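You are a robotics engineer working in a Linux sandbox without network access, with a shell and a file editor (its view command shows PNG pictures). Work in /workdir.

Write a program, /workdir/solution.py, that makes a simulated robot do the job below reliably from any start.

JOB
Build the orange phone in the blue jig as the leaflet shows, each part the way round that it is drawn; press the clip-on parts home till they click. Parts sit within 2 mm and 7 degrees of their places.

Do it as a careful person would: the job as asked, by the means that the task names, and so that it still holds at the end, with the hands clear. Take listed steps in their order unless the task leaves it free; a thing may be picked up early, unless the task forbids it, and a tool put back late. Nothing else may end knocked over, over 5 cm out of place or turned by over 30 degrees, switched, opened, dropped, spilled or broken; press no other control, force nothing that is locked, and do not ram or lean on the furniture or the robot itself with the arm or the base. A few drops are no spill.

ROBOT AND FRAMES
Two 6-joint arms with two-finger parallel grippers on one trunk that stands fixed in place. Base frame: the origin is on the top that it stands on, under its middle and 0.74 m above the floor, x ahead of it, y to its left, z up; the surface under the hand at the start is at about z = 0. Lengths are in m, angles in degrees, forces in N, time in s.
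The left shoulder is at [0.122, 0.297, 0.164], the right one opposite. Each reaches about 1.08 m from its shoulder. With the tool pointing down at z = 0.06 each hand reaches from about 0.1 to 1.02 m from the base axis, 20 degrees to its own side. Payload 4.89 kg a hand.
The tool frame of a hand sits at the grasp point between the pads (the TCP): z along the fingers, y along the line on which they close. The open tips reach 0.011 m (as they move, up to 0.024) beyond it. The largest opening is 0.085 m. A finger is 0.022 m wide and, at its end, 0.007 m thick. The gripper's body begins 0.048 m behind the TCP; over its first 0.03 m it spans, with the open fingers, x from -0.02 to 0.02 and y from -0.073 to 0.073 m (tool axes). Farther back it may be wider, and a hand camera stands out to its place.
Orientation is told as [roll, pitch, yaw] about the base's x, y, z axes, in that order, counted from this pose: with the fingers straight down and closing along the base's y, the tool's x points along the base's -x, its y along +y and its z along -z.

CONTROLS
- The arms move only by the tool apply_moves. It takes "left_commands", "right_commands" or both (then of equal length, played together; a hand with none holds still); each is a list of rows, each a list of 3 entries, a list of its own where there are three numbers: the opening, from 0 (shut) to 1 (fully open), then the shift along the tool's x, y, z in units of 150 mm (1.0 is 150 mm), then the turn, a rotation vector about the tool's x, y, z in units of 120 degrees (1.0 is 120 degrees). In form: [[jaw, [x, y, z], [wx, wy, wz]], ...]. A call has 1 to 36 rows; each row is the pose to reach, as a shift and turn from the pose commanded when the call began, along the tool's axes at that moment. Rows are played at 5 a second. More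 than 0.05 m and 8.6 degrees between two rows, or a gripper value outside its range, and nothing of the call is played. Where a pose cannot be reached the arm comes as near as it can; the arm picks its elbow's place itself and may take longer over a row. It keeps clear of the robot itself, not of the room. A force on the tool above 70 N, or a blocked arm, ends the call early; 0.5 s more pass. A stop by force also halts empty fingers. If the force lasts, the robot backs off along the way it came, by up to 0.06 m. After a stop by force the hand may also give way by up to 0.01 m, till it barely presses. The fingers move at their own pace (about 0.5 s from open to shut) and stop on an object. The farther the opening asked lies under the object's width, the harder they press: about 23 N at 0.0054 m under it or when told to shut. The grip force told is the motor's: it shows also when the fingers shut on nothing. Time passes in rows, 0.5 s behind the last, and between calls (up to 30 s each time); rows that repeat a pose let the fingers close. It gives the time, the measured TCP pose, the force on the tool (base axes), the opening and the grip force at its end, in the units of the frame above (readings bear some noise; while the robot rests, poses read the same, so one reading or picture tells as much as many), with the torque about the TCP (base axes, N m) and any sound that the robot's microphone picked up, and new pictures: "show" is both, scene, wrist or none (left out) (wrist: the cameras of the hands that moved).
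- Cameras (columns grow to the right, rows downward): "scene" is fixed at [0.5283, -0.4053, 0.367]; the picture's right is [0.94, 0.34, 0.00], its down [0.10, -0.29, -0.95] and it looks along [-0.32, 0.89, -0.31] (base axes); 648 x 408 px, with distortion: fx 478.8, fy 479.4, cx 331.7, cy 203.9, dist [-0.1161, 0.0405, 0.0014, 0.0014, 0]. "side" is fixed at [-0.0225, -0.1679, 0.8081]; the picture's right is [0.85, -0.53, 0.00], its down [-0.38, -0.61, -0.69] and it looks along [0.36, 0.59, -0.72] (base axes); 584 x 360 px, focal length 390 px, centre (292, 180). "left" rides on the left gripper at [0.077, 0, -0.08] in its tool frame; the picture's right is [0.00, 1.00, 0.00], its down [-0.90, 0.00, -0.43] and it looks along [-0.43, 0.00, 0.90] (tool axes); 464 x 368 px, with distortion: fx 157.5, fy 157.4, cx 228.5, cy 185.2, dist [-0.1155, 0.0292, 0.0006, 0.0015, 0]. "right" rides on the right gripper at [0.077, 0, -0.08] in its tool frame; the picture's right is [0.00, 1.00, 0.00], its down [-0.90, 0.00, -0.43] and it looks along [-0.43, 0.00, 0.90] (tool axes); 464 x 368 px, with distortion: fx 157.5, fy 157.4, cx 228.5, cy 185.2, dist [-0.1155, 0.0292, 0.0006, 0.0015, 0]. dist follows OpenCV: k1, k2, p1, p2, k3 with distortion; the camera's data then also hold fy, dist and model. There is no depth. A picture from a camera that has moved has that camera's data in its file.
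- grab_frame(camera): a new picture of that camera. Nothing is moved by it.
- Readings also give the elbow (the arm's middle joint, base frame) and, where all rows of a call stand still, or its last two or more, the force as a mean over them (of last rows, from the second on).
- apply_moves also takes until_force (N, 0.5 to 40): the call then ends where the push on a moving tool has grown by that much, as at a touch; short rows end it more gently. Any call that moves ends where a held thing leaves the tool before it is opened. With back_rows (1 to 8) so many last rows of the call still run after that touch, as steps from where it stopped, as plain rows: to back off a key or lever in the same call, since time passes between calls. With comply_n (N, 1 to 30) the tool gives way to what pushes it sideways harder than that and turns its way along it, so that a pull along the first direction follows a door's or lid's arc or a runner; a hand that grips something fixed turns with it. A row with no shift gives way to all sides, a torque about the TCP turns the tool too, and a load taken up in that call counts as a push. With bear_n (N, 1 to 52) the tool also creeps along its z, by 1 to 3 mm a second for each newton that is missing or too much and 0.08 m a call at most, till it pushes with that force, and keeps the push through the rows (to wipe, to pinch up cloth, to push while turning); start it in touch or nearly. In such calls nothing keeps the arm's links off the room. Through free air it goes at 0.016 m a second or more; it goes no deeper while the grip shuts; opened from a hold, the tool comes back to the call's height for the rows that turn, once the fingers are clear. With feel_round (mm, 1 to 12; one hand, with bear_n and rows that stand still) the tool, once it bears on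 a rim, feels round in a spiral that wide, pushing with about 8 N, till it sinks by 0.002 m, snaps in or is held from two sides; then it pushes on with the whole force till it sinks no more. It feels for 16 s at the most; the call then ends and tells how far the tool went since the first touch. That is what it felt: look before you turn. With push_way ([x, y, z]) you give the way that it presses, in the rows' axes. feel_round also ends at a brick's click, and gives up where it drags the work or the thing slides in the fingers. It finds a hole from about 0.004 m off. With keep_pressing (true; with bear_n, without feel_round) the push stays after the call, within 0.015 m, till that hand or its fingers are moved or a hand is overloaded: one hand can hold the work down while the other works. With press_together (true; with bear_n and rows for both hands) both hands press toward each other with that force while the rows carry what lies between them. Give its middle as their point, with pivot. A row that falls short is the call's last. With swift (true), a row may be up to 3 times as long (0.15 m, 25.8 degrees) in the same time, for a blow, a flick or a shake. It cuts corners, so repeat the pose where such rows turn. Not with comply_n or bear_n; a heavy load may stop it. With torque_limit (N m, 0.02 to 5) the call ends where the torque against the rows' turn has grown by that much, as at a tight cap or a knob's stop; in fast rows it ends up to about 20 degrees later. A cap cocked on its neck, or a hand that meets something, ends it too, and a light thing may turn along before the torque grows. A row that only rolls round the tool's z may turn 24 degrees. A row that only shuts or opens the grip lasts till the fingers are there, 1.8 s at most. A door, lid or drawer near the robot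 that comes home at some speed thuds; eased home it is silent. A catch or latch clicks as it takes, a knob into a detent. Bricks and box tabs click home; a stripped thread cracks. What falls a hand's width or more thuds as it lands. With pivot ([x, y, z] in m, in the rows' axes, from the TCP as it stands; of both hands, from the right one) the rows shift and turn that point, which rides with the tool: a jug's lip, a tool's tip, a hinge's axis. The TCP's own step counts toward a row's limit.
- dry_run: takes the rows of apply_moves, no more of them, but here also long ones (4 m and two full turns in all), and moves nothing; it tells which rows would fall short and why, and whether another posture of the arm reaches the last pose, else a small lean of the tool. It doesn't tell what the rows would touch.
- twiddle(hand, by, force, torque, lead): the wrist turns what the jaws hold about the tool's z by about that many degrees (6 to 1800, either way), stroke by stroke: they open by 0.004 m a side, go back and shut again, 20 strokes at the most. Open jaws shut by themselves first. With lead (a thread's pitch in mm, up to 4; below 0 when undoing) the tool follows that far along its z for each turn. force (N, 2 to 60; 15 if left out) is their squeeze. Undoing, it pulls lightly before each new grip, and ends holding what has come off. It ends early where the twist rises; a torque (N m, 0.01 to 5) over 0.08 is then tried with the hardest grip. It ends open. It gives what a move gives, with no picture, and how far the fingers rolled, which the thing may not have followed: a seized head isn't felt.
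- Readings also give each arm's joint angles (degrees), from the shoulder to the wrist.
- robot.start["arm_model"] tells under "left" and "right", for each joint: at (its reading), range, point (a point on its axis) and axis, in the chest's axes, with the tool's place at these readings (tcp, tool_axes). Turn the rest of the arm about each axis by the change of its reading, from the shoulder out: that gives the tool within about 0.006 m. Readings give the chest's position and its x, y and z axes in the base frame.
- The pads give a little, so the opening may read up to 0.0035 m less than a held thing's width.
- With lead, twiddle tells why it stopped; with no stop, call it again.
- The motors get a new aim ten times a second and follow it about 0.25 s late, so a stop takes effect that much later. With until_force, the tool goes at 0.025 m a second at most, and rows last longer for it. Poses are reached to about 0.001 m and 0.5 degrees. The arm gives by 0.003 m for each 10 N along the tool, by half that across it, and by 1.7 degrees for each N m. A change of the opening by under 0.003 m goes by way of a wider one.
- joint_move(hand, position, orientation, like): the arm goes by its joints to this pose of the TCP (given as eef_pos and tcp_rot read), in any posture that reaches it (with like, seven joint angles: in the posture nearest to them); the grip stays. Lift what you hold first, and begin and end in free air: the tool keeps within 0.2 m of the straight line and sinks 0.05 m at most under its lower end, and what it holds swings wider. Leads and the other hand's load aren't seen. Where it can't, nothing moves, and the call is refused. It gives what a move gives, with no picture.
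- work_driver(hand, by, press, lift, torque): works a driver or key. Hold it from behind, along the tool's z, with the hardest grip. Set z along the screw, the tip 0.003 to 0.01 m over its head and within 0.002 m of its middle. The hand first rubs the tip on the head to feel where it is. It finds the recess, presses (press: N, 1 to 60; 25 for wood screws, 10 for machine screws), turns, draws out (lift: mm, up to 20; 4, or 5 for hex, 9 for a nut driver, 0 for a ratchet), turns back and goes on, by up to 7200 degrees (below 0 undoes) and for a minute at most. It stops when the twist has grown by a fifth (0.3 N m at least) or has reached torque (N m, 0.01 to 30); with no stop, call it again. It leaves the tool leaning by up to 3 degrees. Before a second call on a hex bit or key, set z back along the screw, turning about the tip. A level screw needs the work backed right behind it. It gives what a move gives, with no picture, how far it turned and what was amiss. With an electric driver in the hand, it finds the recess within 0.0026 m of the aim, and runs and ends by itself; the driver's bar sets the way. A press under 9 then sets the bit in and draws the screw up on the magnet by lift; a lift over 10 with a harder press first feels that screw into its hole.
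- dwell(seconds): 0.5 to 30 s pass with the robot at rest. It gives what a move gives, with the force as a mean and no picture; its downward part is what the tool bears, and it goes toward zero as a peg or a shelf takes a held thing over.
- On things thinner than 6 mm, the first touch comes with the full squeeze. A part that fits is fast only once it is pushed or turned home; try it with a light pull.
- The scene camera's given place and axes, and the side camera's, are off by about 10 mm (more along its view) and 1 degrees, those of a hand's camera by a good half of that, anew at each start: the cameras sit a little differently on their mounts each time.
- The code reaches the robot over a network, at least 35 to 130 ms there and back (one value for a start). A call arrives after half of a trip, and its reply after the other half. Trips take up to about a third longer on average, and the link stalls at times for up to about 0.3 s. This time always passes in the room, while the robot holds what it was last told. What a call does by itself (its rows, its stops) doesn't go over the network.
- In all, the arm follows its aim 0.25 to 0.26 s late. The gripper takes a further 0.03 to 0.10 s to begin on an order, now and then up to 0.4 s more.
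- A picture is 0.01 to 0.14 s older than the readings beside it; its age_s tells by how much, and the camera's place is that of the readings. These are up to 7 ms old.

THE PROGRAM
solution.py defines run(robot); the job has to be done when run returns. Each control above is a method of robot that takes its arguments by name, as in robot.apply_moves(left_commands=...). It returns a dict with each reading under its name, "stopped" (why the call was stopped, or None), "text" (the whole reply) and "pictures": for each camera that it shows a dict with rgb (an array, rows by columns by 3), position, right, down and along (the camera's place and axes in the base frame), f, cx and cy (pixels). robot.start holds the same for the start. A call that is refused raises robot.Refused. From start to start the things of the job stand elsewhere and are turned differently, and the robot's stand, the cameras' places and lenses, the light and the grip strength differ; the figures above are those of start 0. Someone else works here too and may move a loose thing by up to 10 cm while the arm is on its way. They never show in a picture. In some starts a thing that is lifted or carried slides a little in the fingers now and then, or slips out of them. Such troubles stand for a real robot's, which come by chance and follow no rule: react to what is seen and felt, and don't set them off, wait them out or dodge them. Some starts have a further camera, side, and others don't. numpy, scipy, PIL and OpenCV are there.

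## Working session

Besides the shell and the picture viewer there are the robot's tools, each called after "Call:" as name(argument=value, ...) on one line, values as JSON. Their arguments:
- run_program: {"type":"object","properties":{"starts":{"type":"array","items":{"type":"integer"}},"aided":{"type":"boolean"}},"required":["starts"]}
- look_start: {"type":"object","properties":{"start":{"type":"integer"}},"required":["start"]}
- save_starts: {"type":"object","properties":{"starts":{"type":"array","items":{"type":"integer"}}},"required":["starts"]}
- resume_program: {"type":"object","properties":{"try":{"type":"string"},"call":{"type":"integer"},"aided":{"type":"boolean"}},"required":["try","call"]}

Start 0 reads:
time_s: 0.0
left_eef_pos: [0.4212, 0.4528, 0.3188]
left_tcp_rot: [0.0, 0.0, 0.0]
left_force: [0.1, -0.2, 0.1]
left_torque: [0.01, -0.04, 0.02]
left_gripper_width: 0.0853
left_gripper_force: 0.1
left_joint angles: [-26.9, -21.4, 0.0, 111.2, 89.8, 90.0, -26.9]
left_elbow: [-0.0774, 0.3445, 0.5609]
right_eef_pos: [0.4724, 0.0426, 0.2925]
right_tcp_rot: [0.0, 0.0, 0.0]
right_force: [-0.1, 0.7, -0.5]
right_torque: [-0.01, 0.01, -0.01]
right_gripper_width: 0.0853
right_gripper_force: 0.1
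right_joint angles: [35.8, 15.7, 0.0, 79.9, 95.7, 90.0, 35.8]
right_elbow: [0.1497, -0.3445, 0.5735]
chest position: [0.0001, 0.0, 0.1639]
chest axes: [[1.0, 0.0, 0.0], [0.0, 1.0, 0.0], [0.0, 0.0, 1.0]]
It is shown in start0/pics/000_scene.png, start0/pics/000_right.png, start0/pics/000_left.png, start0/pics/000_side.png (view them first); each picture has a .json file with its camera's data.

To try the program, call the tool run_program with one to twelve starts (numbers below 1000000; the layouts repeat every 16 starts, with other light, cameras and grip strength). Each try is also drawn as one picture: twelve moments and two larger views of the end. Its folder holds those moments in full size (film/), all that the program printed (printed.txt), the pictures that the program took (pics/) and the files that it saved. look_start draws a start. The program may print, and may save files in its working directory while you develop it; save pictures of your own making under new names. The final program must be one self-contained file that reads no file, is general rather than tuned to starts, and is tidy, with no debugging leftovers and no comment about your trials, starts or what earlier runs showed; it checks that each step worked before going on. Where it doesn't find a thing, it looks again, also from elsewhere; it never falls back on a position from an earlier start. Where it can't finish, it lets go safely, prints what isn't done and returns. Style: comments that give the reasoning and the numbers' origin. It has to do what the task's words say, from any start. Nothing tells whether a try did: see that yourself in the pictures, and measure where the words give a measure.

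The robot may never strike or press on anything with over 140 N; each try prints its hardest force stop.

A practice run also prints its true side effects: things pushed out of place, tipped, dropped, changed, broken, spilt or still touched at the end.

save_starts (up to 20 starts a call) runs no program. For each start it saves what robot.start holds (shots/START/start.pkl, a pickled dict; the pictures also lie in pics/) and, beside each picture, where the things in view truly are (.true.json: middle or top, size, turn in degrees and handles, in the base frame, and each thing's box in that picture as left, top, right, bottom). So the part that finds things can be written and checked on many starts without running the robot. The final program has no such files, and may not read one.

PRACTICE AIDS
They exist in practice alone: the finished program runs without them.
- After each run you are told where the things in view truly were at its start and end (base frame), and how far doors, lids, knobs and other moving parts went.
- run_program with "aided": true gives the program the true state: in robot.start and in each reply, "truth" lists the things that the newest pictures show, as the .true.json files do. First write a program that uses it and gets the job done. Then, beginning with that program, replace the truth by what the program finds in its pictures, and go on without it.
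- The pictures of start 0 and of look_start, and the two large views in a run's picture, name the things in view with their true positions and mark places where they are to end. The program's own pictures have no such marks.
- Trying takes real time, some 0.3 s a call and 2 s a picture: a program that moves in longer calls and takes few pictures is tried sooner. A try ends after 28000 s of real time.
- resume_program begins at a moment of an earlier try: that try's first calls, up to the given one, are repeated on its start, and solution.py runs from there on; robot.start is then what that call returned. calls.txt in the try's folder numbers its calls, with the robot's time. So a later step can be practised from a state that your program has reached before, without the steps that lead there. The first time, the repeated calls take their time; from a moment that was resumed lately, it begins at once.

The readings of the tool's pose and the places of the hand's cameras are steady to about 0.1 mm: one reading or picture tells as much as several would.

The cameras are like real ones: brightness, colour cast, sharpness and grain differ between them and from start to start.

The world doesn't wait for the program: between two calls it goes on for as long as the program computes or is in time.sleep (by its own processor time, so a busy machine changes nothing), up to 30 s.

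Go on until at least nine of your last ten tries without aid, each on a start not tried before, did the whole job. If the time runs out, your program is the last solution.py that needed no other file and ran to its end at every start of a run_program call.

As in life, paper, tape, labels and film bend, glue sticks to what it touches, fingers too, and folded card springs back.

```bash
cd /workdir; ls -laR . | head -60; nproc; free -g; python3 -c "import cv2, numpy, scipy, sys; print(cv2.__version__, numpy.__version__, scipy.__version__, sys.version)"
```

```text
.:
total 16
drwxr-xr-x  4 agent agent 4096 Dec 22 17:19 .
drwxr-xr-x 22 root  root  4096 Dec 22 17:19 ..
drwxr-xr-x  2 agent agent 4096 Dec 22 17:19 pics
drwxr-xr-x  3 agent agent 4096 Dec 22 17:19 start0

./pics:
total 8
drwxr-xr-x 2 agent agent 4096 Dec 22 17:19 .
drwxr-xr-x 4 agent agent 4096 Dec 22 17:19 ..

./start0:
total 12
drwxr-xr-x 3 agent agent 4096 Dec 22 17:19 .
drwxr-xr-x 4 agent agent 4096 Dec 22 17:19 ..
drwxr-xr-x 2 agent agent 4096 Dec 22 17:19 pics

./start0/pics:
total 1136
drwxr-xr-x 2 agent agent   4096 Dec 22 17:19 .
drwxr-xr-x 3 agent agent   4096 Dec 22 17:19 ..
-rw-r--r-- 1 agent agent    273 Jan  1  1970 000_left.json
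-rw-r--r-- 1 agent agent 243977 Jan  1  1970 000_left.png
-rw-r--r-- 1 agent agent    273 Jan  1  1970 000_right.json
-rw-r--r-- 1 agent agent 228858 Jan  1  1970 000_right.png
-rw-r--r-- 1 agent agent    275 Jan  1  1970 000_scene.json
-rw-r--r-- 1 agent agent 364800 Jan  1  1970 000_scene.png
-rw-r--r-- 1 agent agent    199 Jan  1  1970 000_side.json
-rw-r--r-- 1 agent agent 292353 Jan  1  1970 000_side.png
2
               total        used        free      shared  buff/cache   available
Mem:               3           0           3           0           0           3
Swap:              0           0           0
4.12.0 2.3.5 1.16.1 3.13.15 (main, Aug  5 2026, 12:25:43) [GCC 15.3.0]
```

View /workdir/start0/pics/000_scene.png

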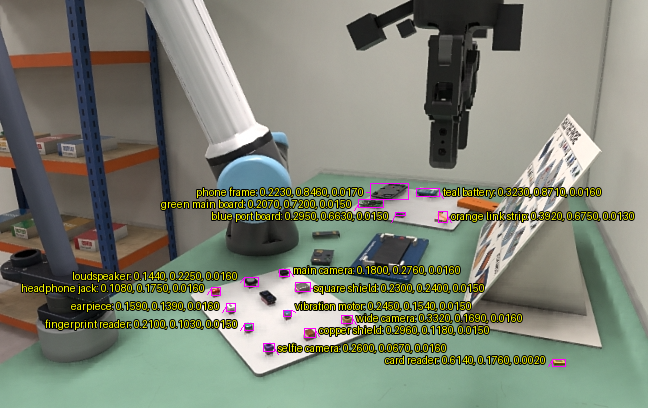

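View /workdir/start0/pics/000_right.png

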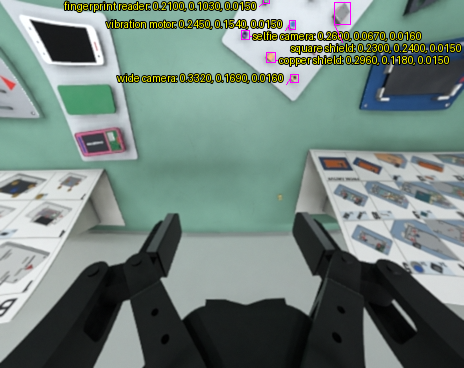

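View /workdir/start0/pics/000_left.png

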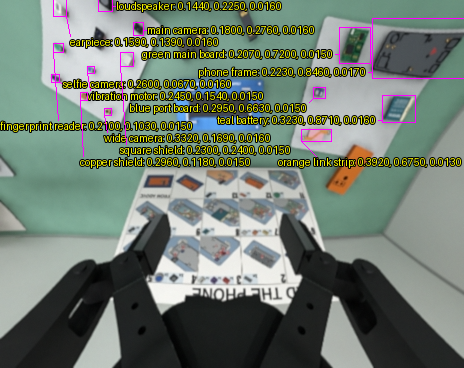

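View /workdir/start0/pics/000_side.png

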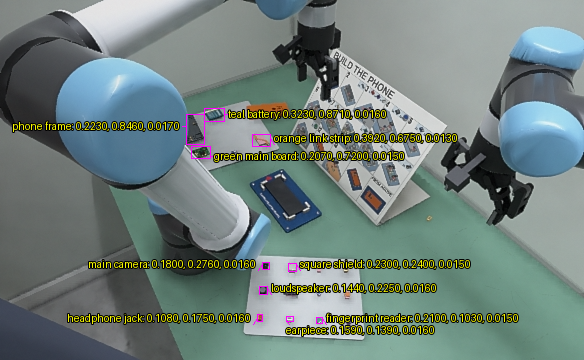

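Call:
save_starts(starts=[0,1,2,3,4,5,6,7,8,9,10,11,12,13,14,15])

```text
shots/0: start.pkl, pics/000_scene.true.json, pics/000_right.true.json, pics/000_left.true.json, pics/000_side.true.json
shots/1: start.pkl, pics/000_scene.true.json, pics/000_right.true.json, pics/000_left.true.json, pics/000_side.true.json
shots/2: start.pkl, pics/000_scene.true.json, pics/000_right.true.json, pics/000_left.true.json, pics/000_side.true.json
shots/3: start.pkl, pics/000_scene.true.json, pics/000_right.true.json, pics/000_left.true.json, pics/000_side.true.json
shots/4: start.pkl, pics/000_scene.true.json, pics/000_right.true.json, pics/000_left.true.json, pics/000_side.true.json
shots/5: start.pkl, pics/000_scene.true.json, pics/000_right.true.json, pics/000_left.true.json, pics/000_side.true.json
shots/6: start.pkl, pics/000_scene.true.json, pics/000_right.true.json, pics/000_left.true.json, pics/000_side.true.json
shots/7: start.pkl, pics/000_scene.true.json, pics/000_right.true.json, pics/000_left.true.json, pics/000_side.true.json
shots/8: start.pkl, pics/000_scene.true.json, pics/000_right.true.json, pics/000_left.true.json, pics/000_side.true.json
shots/9: start.pkl, pics/000_scene.true.json, pics/000_right.true.json, pics/000_left.true.json, pics/000_side.true.json
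shots/10: start.pkl, pics/000_scene.true.json, pics/000_right.true.json, pics/000_left.true.json, pics/000_side.true.json
shots/11: start.pkl, pics/000_scene.true.json, pics/000_right.true.json, pics/000_left.true.json, pics/000_side.true.json
shots/12: start.pkl, pics/000_scene.true.json, pics/000_right.true.json, pics/000_left.true.json, pics/000_side.true.json
shots/13: start.pkl, pics/000_scene.true.json, pics/000_right.true.json, pics/000_left.true.json, pics/000_side.true.json
shots/14: start.pkl, pics/000_scene.true.json, pics/000_right.true.json, pics/000_left.true.json, pics/000_side.true.json
shots/15: start.pkl, pics/000_scene.true.json, pics/000_right.true.json, pics/000_left.true.json, pics/000_side.true.json
```

```bash
cd /workdir; cat start0/pics/*.json; ls -R shots | head -40
```

```text
{"position": [0.3451, 0.4534, 0.398], "right": [-0.0016, 1.0, -0.0001], "down": [0.9037, 0.0015, 0.4282], "along": [0.4282, 0.0006, -0.9037], "f": 157.5, "cx": 228.5, "cy": 185.2, "fy": 157.4, "dist": [-0.1155, 0.0292, 0.0006, 0.0015, 0], "model": "radial", "age_s": 0.114}{"position": [0.3954, 0.0425, 0.3721], "right": [-0.0013, 1.0, 0.0001], "down": [0.9037, 0.0011, 0.4281], "along": [0.4281, 0.0006, -0.9037], "f": 157.5, "cx": 228.5, "cy": 185.2, "fy": 157.4, "dist": [-0.1155, 0.0292, 0.0006, 0.0015, 0], "model": "radial", "age_s": 0.124}{"position": [0.5283, -0.4053, 0.367], "right": [0.9405, 0.3399, 0.0], "down": [0.1046, -0.2895, -0.9514], "along": [-0.3234, 0.8948, -0.3078], "f": 478.8, "cx": 331.7, "cy": 203.9, "fy": 479.4, "dist": [-0.1161, 0.0405, 0.0014, 0.0014, 0], "model": "radial", "age_s": 0.105}{"position": [-0.0225, -0.1679, 0.8081], "right": [0.851, -0.5251, 0.0], "down": [-0.3779, -0.6124, -0.6943], "along": [0.3646, 0.5909, -0.7196], "f": 389.8, "cx":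 292.0, "cy": 180.0, "age_s": 0.124}shots:
0
1
10
11
12
13
14
15
2
3
4
5
6
7
8
9

shots/0:
pics
start.pkl

shots/0/pics:
000_left.json
000_left.png
000_left.true.json
000_right.json
000_right.png
000_right.true.json
000_scene.json
000_scene.png
000_scene.true.json
000_side.json
000_side.png
000_side.true.json

shots/1:
pics
start.pkl
```

```bash
cd /workdir; cat shots/0/pics/000_scene.true.json; echo; cat shots/0/pics/000_left.true.json; echo; python3 -c "
import pickle
d=pickle.load(open('shots/0/start.pkl','rb'))
for k,v in d.items():
    if k=='pictures':
        for c,p in v.items(): print(c,{a:(b if a!='rgb' else b.shape) for a,b in p.items()})
    else: print(k,':',v)
"
```

```text
{"time_s": 0.0, "things": [{"name": "phone frame", "centre": [0.223, 0.846, 0.017], "size": [0.138, 0.062, 0.008], "yaw": -97.0, "tilt": 0, "foot_top_z": [0.013, 0.021], "box": [370, 183, 408, 199]}, {"name": "earpiece", "centre": [0.159, 0.139, 0.016], "size": [0.009, 0.013, 0.005], "yaw": -126.0, "tilt": 0, "foot_top_z": [0.013, 0.018], "box": [226, 303, 235, 311]}, {"name": "selfie camera", "centre": [0.26, 0.067, 0.016], "size": [0.01, 0.01, 0.005], "yaw": -126.0, "tilt": 0, "foot_top_z": [0.013, 0.018], "box": [263, 343, 274, 351]}, {"name": "headphone jack", "centre": [0.108, 0.175, 0.016], "size": [0.013, 0.009, 0.005], "yaw": -126.0, "tilt": 0, "foot_top_z": [0.013, 0.018], "box": [211, 287, 220, 295]}, {"name": "loudspeaker", "centre": [0.144, 0.225, 0.016], "size": [0.017, 0.017, 0.005], "yaw": -121.0, "tilt": 0, "foot_top_z": [0.013, 0.018], "box": [244, 277, 258, 286]}, {"name": "vibration motor", "centre": [0.245, 0.154, 0.015], "size": [0.011, 0.011, 0.005], "yaw": -124.0, "tilt": 0, "foot_top_z": [0.013, 0.018], "box": [283, 310, 291, 316]}, {"name": "green main board",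 "centre": [0.207, 0.72, 0.015], "size": [0.039, 0.053, 0.003], "yaw": -96.0, "tilt": 0, "foot_top_z": [0.013, 0.016], "box": [358, 199, 383, 207]}, {"name": "blue port board", "centre": [0.295, 0.663, 0.015], "size": [0.02, 0.018, 0.005], "yaw": -102.0, "tilt": 0, "foot_top_z": [0.013, 0.018], "box": [395, 212, 405, 215]}, {"name": "teal battery", "centre": [0.323, 0.871, 0.016], "size": [0.048, 0.052, 0.005], "yaw": -94.0, "tilt": 0, "foot_top_z": [0.013, 0.018], "box": [416, 188, 439, 196]}, {"name": "fingerprint reader", "centre": [0.21, 0.103, 0.015], "size": [0.012, 0.012, 0.004], "yaw": -128.0, "tilt": 0, "foot_top_z": [0.013, 0.017], "box": [244, 323, 253, 330]}, {"name": "main camera", "centre": [0.18, 0.276, 0.016], "size": [0.014, 0.014, 0.006], "yaw": -127.0, "tilt": 0, "foot_top_z": [0.013, 0.019], "box": [279, 269, 289, 276]}, {"name": "wide camera", "centre": [0.332, 0.169, 0.016], "size": [0.011, 0.011, 0.006], "yaw": -124.0, "tilt": 0, "foot_top_z": [0.013, 0.019], "box": [341, 315, 352, 323]}, {"name": "square shield", "centre": [0.23, 0.24, 0.015], "size": [0.018, 0.018, 0.004], "yaw": -128.0, "tilt": 0, "foot_top_z": [0.013, 0.017], "box": [295, 282, 310, 291]}, {"name": "copper shield", "centre": [0.296, 0.118, 0.015], "size": [0.01, 0.012, 0.004], "yaw": -129.0, "tilt": 0, "foot_top_z": [0.013, 0.017], "box": [304, 328, 315, 337]}, {"name": "card reader", "centre": [0.614, 0.176, 0.002], "size": [0.014, 0.008, 0.004], "yaw": 17.0, "tilt": 0, "foot_top_z": [0.0, 0.004], "box": [552, 359, 565, 366]}, {"name": "orange link strip", "centre": [0.392, 0.675, 0.013], "size": [0.07, 0.03, 0.003], "yaw": -95.0, "tilt": 0, "foot_top_z": [0.012, 0.014], "box": [438, 211, 447, 222]}]}
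{"time_s": 0.0, "things": [{"name": "phone frame", "centre": [0.223, 0.846, 0.017], "size": [0.138, 0.062, 0.008], "yaw": -97.0, "tilt": 0, "foot_top_z": [0.013, 0.021], "box": [372, 18, 470, 78]}, {"name": "earpiece", "centre": [0.159, 0.139, 0.016], "size": [0.009, 0.013, 0.005], "yaw": -126.0, "tilt": 0, "foot_top_z": [0.013, 0.018], "box": [53, -1, 66, 16]}, {"name": "selfie camera", "centre": [0.26, 0.067, 0.016], "size": [0.01, 0.01, 0.005], "yaw": -126.0, "tilt": 0, "foot_top_z": [0.013, 0.018], "box": [51, 74, 59, 82]}, {"name": "headphone jack", "centre": [0.108, 0.175, 0.016], "size": [0.013, 0.009, 0.005], "yaw": -126.0, "tilt": 0, "foot_top_z": [0.013, 0.018]}, {"name": "loudspeaker", "centre": [0.144, 0.225, 0.016], "size": [0.017, 0.017, 0.005], "yaw": -121.0, "tilt": 0, "foot_top_z": [0.013, 0.018], "box": [98, -3, 112, 11]}, {"name": "vibration motor", "centre": [0.245, 0.154, 0.015], "size": [0.011, 0.011, 0.005], "yaw": -124.0, "tilt": 0, "foot_top_z": [0.013, 0.018], "box": [87, 66, 94, 73]}, {"name": "green main board", "centre": [0.207, 0.72, 0.015], "size": [0.039, 0.053, 0.003], "yaw": -96.0, "tilt": 0, "foot_top_z": [0.013, 0.016], "box": [339, 27, 370, 63]}, {"name": "blue port board", "centre": [0.295, 0.663, 0.015], "size": [0.02, 0.018, 0.005], "yaw": -102.0, "tilt": 0, "foot_top_z": [0.013, 0.018], "box": [313, 87, 325, 98]}, {"name": "teal battery", "centre": [0.323, 0.871, 0.016], "size": [0.048, 0.052, 0.005], "yaw": -94.0, "tilt": 0, "foot_top_z": [0.013, 0.018], "box": [382, 95, 415, 122]}, {"name": "fingerprint reader", "centre": [0.21, 0.103, 0.015], "size": [0.012, 0.012, 0.004], "yaw": -128.0, "tilt": 0, "foot_top_z": [0.013, 0.017], "box": [53, 43, 63, 52]}, {"name": "main camera", "centre": [0.18, 0.276, 0.016], "size": [0.014, 0.014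, 0.006], "yaw": -127.0, "tilt": 0, "foot_top_z": [0.013, 0.019], "box": [133, 22, 143, 35]}, {"name": "wide camera", "centre": [0.332, 0.169, 0.016], "size": [0.011, 0.011, 0.006], "yaw": -124.0, "tilt": 0, "foot_top_z": [0.013, 0.019], "box": [104, 108, 111, 115]}, {"name": "square shield", "centre": [0.23, 0.24, 0.015], "size": [0.018, 0.018, 0.004], "yaw": -128.0, "tilt": 0, "foot_top_z": [0.013, 0.017], "box": [120, 52, 133, 66]}, {"name": "copper shield", "centre": [0.296, 0.118, 0.015], "size": [0.01, 0.012, 0.004], "yaw": -129.0, "tilt": 0, "foot_top_z": [0.013, 0.017], "box": [80, 92, 87, 100]}, {"name": "card reader", "centre": [0.614, 0.176, 0.002], "size": [0.014, 0.008, 0.004], "yaw": 17.0, "tilt": 0, "foot_top_z": [0.0, 0.004]}, {"name": "orange link strip", "centre": [0.392, 0.675, 0.013], "size": [0.07, 0.03, 0.003], "yaw": -95.0, "tilt": 0, "foot_top_z": [0.012, 0.014], "box": [301, 129, 331, 141]}]}
stopped : None
text : time_s: 0.0
left_eef_pos: [0.4212, 0.4528, 0.3188]
left_tcp_rot: [0.0, 0.0, 0.0]
left_force: [0.1, -0.2, 0.1]
left_torque: [0.01, -0.04, 0.02]
left_gripper_width: 0.0853
left_gripper_force: 0.1
left_joint angles: [-26.9, -21.4, 0.0, 111.2, 89.8, 90.0, -26.9]
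left_elbow: [-0.0774, 0.3445, 0.5609]
right_eef_pos: [0.4724, 0.0426, 0.2925]
right_tcp_rot: [0.0, 0.0, 0.0]
right_force: [-0.1, 0.7, -0.5]
right_torque: [-0.01, 0.01, -0.01]
right_gripper_width: 0.0853
right_gripper_force: 0.1
right_joint angles: [35.8, 15.7, 0.0, 79.9, 95.7, 90.0, 35.8]
right_elbow: [0.1497, -0.3445, 0.5735]
chest position: [0.0001, 0.0, 0.1639]
chest axes: [[1.0, 0.0, 0.0], [0.0, 1.0, 0.0], [0.0, 0.0, 1.0]]
time_s : 0.0
left_eef_pos : [0.4212, 0.4528, 0.3188]
left_tcp_rot : [0.0, 0.0, 0.0]
left_force : [0.1, -0.2, 0.1]
left_torque : [0.01, -0.04, 0.02]
left_gripper_width : 0.0853
left_gripper_force : 0.1
left_joint angles : [-26.9, -21.4, 0.0, 111.2, 89.8, 90.0, -26.9]
left_elbow : [-0.0774, 0.3445, 0.5609]
right_eef_pos : [0.4724, 0.0426, 0.2925]
right_tcp_rot : [0.0, 0.0, 0.0]
right_force : [-0.1, 0.7, -0.5]
right_torque : [-0.01, 0.01, -0.01]
right_gripper_width : 0.0853
right_gripper_force : 0.1
right_joint angles : [35.8, 15.7, 0.0, 79.9, 95.7, 90.0, 35.8]
right_elbow : [0.1497, -0.3445, 0.5735]
chest position : [0.0001, 0.0, 0.1639]
chest axes : [[1.0, 0.0, 0.0], [0.0, 1.0, 0.0], [0.0, 0.0, 1.0]]
scene {'position': array([ 0.5283, -0.4053,  0.367 ]), 'right': array([0.9405, 0.3399, 0.    ]), 'down': array([ 0.1046, -0.2895, -0.9514]), 'along': array([-0.3234,  0.8948, -0.3078]), 'f': 478.8, 'cx': 331.7, 'cy': 203.9, 'fy': 479.4, 'dist': array([-0.1161,  0.0405,  0.0014,  0.0014,  0.    ]), 'model': 'radial', 'age_s': 0.105, 'rgb': (408, 648, 3)}
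right {'position': array([0.3954, 0.0425, 0.3721]), 'right': array([-1.3e-03,  1.0e+00,  1.0e-04]), 'down': array([0.9037, 0.0011, 0.4281]), 'along': array([ 4.281e-01,  6.000e-04, -9.037e-01]), 'f': 157.5, 'cx': 228.5, 'cy': 185.2, 'fy': 157.4, 'dist': array([-0.1155,  0.0292,  0.0006,  0.0015,  0.    ]), 'model': 'radial', 'age_s': 0.124, 'rgb': (368, 464, 3)}
left {'position': array([0.3451, 0.4534, 0.398 ]), 'right': array([-1.6e-03,  1.0e+00, -1.0e-04]), 'down': array([0.9037, 0.0015, 0.4282]), 'along': array([ 4.282e-01,  6.000e-04, -9.037e-01]), 'f': 157.5, 'cx': 228.5, 'cy': 185.2, 'fy': 157.4, 'dist': array([-0.1155,  0.0292,  0.0006,  0.0015,  0.    ]), 'model': 'radial', 'age_s': 0.114, 'rgb': (368, 464, 3)}
side {'position': array([-0.0225, -0.1679,  0.8081]), 'right': array([ 0.851 , -0.5251,  0.    ]), 'down': array([-0.3779, -0.6124, -0.6943]), 'along': array([ 0.3646,  0.5909, -0.7196]), 'f': 389.8, 'cx': 292.0, 'cy': 180.0, 'age_s': 0.124, 'rgb': (360, 584, 3)}
arm_model : {'left': {'at': [-26.86, -21.36, 0.0, 111.2, 89.83, 90.0, -26.86], 'range': [[-170.0, 170.0], [-95.0, 112.0], [0.0, 0.0], [2.0, 164.0], [-66.0, 273.0], [-170.0, 170.0], [-175.0, 175.0]], 'point': [[0.06, 0.42, 0.0], [0.1223, 0.2969, 0.0], [0.1223, 0.2969, 0.0], [-0.0749, 0.3438, 0.3958], [0.2748, 0.5209, 0.3969], [0.3322, 0.4076, 0.3969], [0.4214, 0.4528, 0.2969]], 'axis': [[0.0, 0.0, -1.0], [-0.4518, 0.8921, 0.0], [0.0, 0.0, 0.0], [-0.4518, 0.8921, 0.0], [0.4518, -0.8921, 0.0], [0.8921, 0.4518, -0.0002], [0.0001, 0.0001, 1.0]], 'slides': [False, False, False, False, False, False, False], 'tcp': [0.4213, 0.4528, 0.1549], 'tool_axes': [[-1.0, 0.0, 0.0001], [0.0, 1.0, -0.0001], [-0.0001, -0.0001, -1.0]]}, 'right': {'at': [35.79, 15.73, 0.0, 79.92, 95.66, 90.0, 35.79], 'range': [[-170.0,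 170.0], [-95.0, 112.0], [0.0, 0.0], [2.0, 164.0], [-66.0, 273.0], [-170.0, 170.0], [-175.0, 175.0]], 'point': [[0.06, -0.42, 0.0], [-0.0207, -0.3081, 0.0], [-0.0207, -0.3081, 0.0], [0.1494, -0.3469, 0.4091], [0.4658, -0.1188, 0.3705], [0.3915, -0.0158, 0.3705], [0.4727, 0.0427, 0.2705]], 'axis': [[0.0, 0.0, 1.0], [-0.5848, 0.8112, 0.0], [0.0, 0.0, 0.0], [-0.5848, 0.8112, 0.0], [0.5848, -0.8112, 0.0], [-0.8112, -0.5848, 0.0], [0.0, 0.0, -1.0]], 'slides': [False, False, False, False, False, False, False], 'tcp': [0.4726, 0.0427, 0.1284], 'tool_axes': [[-1.0, 0.0, 0.0], [0.0, 1.0, 0.0], [0.0, 0.0, -1.0]]}}
```

```bash
cd /workdir; mkdir -p v; python3 -c "
import cv2, numpy as np
for cam in ['scene','left']:
    ims=[cv2.imread(f'shots/{i}/pics/000_{cam}.png') for i in range(16)]
    print([im.shape for im in ims])
    ims=[cv2.resize(im,(486,306) if cam=='scene' else (464,368),interpolation=cv2.INTER_AREA) for im in ims]
    cv2.imwrite(f'v/all_{cam}.png',np.vstack([np.hstack(ims[r*4:r*4+4]) for r in range(4)]))
"; ls shots/*/pics/000_side.png
```

```text
[(408, 648, 3), (408, 648, 3), (408, 648, 3), (408, 648, 3), (408, 648, 3), (408, 648, 3), (408, 648, 3), (408, 648, 3), (408, 648, 3), (408, 648, 3), (408, 648, 3), (408, 648, 3), (408, 648, 3), (408, 648, 3), (408, 648, 3), (408, 648, 3)]
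[(368, 464, 3), (368, 464, 3), (368, 464, 3), (368, 464, 3), (368, 464, 3), (368, 464, 3), (368, 464, 3), (368, 464, 3), (368, 464, 3), (368, 464, 3), (368, 464, 3), (368, 464, 3), (368, 464, 3), (368, 464, 3), (368, 464, 3), (368, 464, 3)]
shots/0/pics/000_side.png
shots/1/pics/000_side.png
shots/10/pics/000_side.png
shots/11/pics/000_side.png
shots/12/pics/000_side.png
shots/13/pics/000_side.png
shots/14/pics/000_side.png
shots/15/pics/000_side.png
shots/2/pics/000_side.png
shots/3/pics/000_side.png
shots/4/pics/000_side.png
shots/5/pics/000_side.png
shots/6/pics/000_side.png
shots/7/pics/000_side.png
shots/8/pics/000_side.png
shots/9/pics/000_side.png
```

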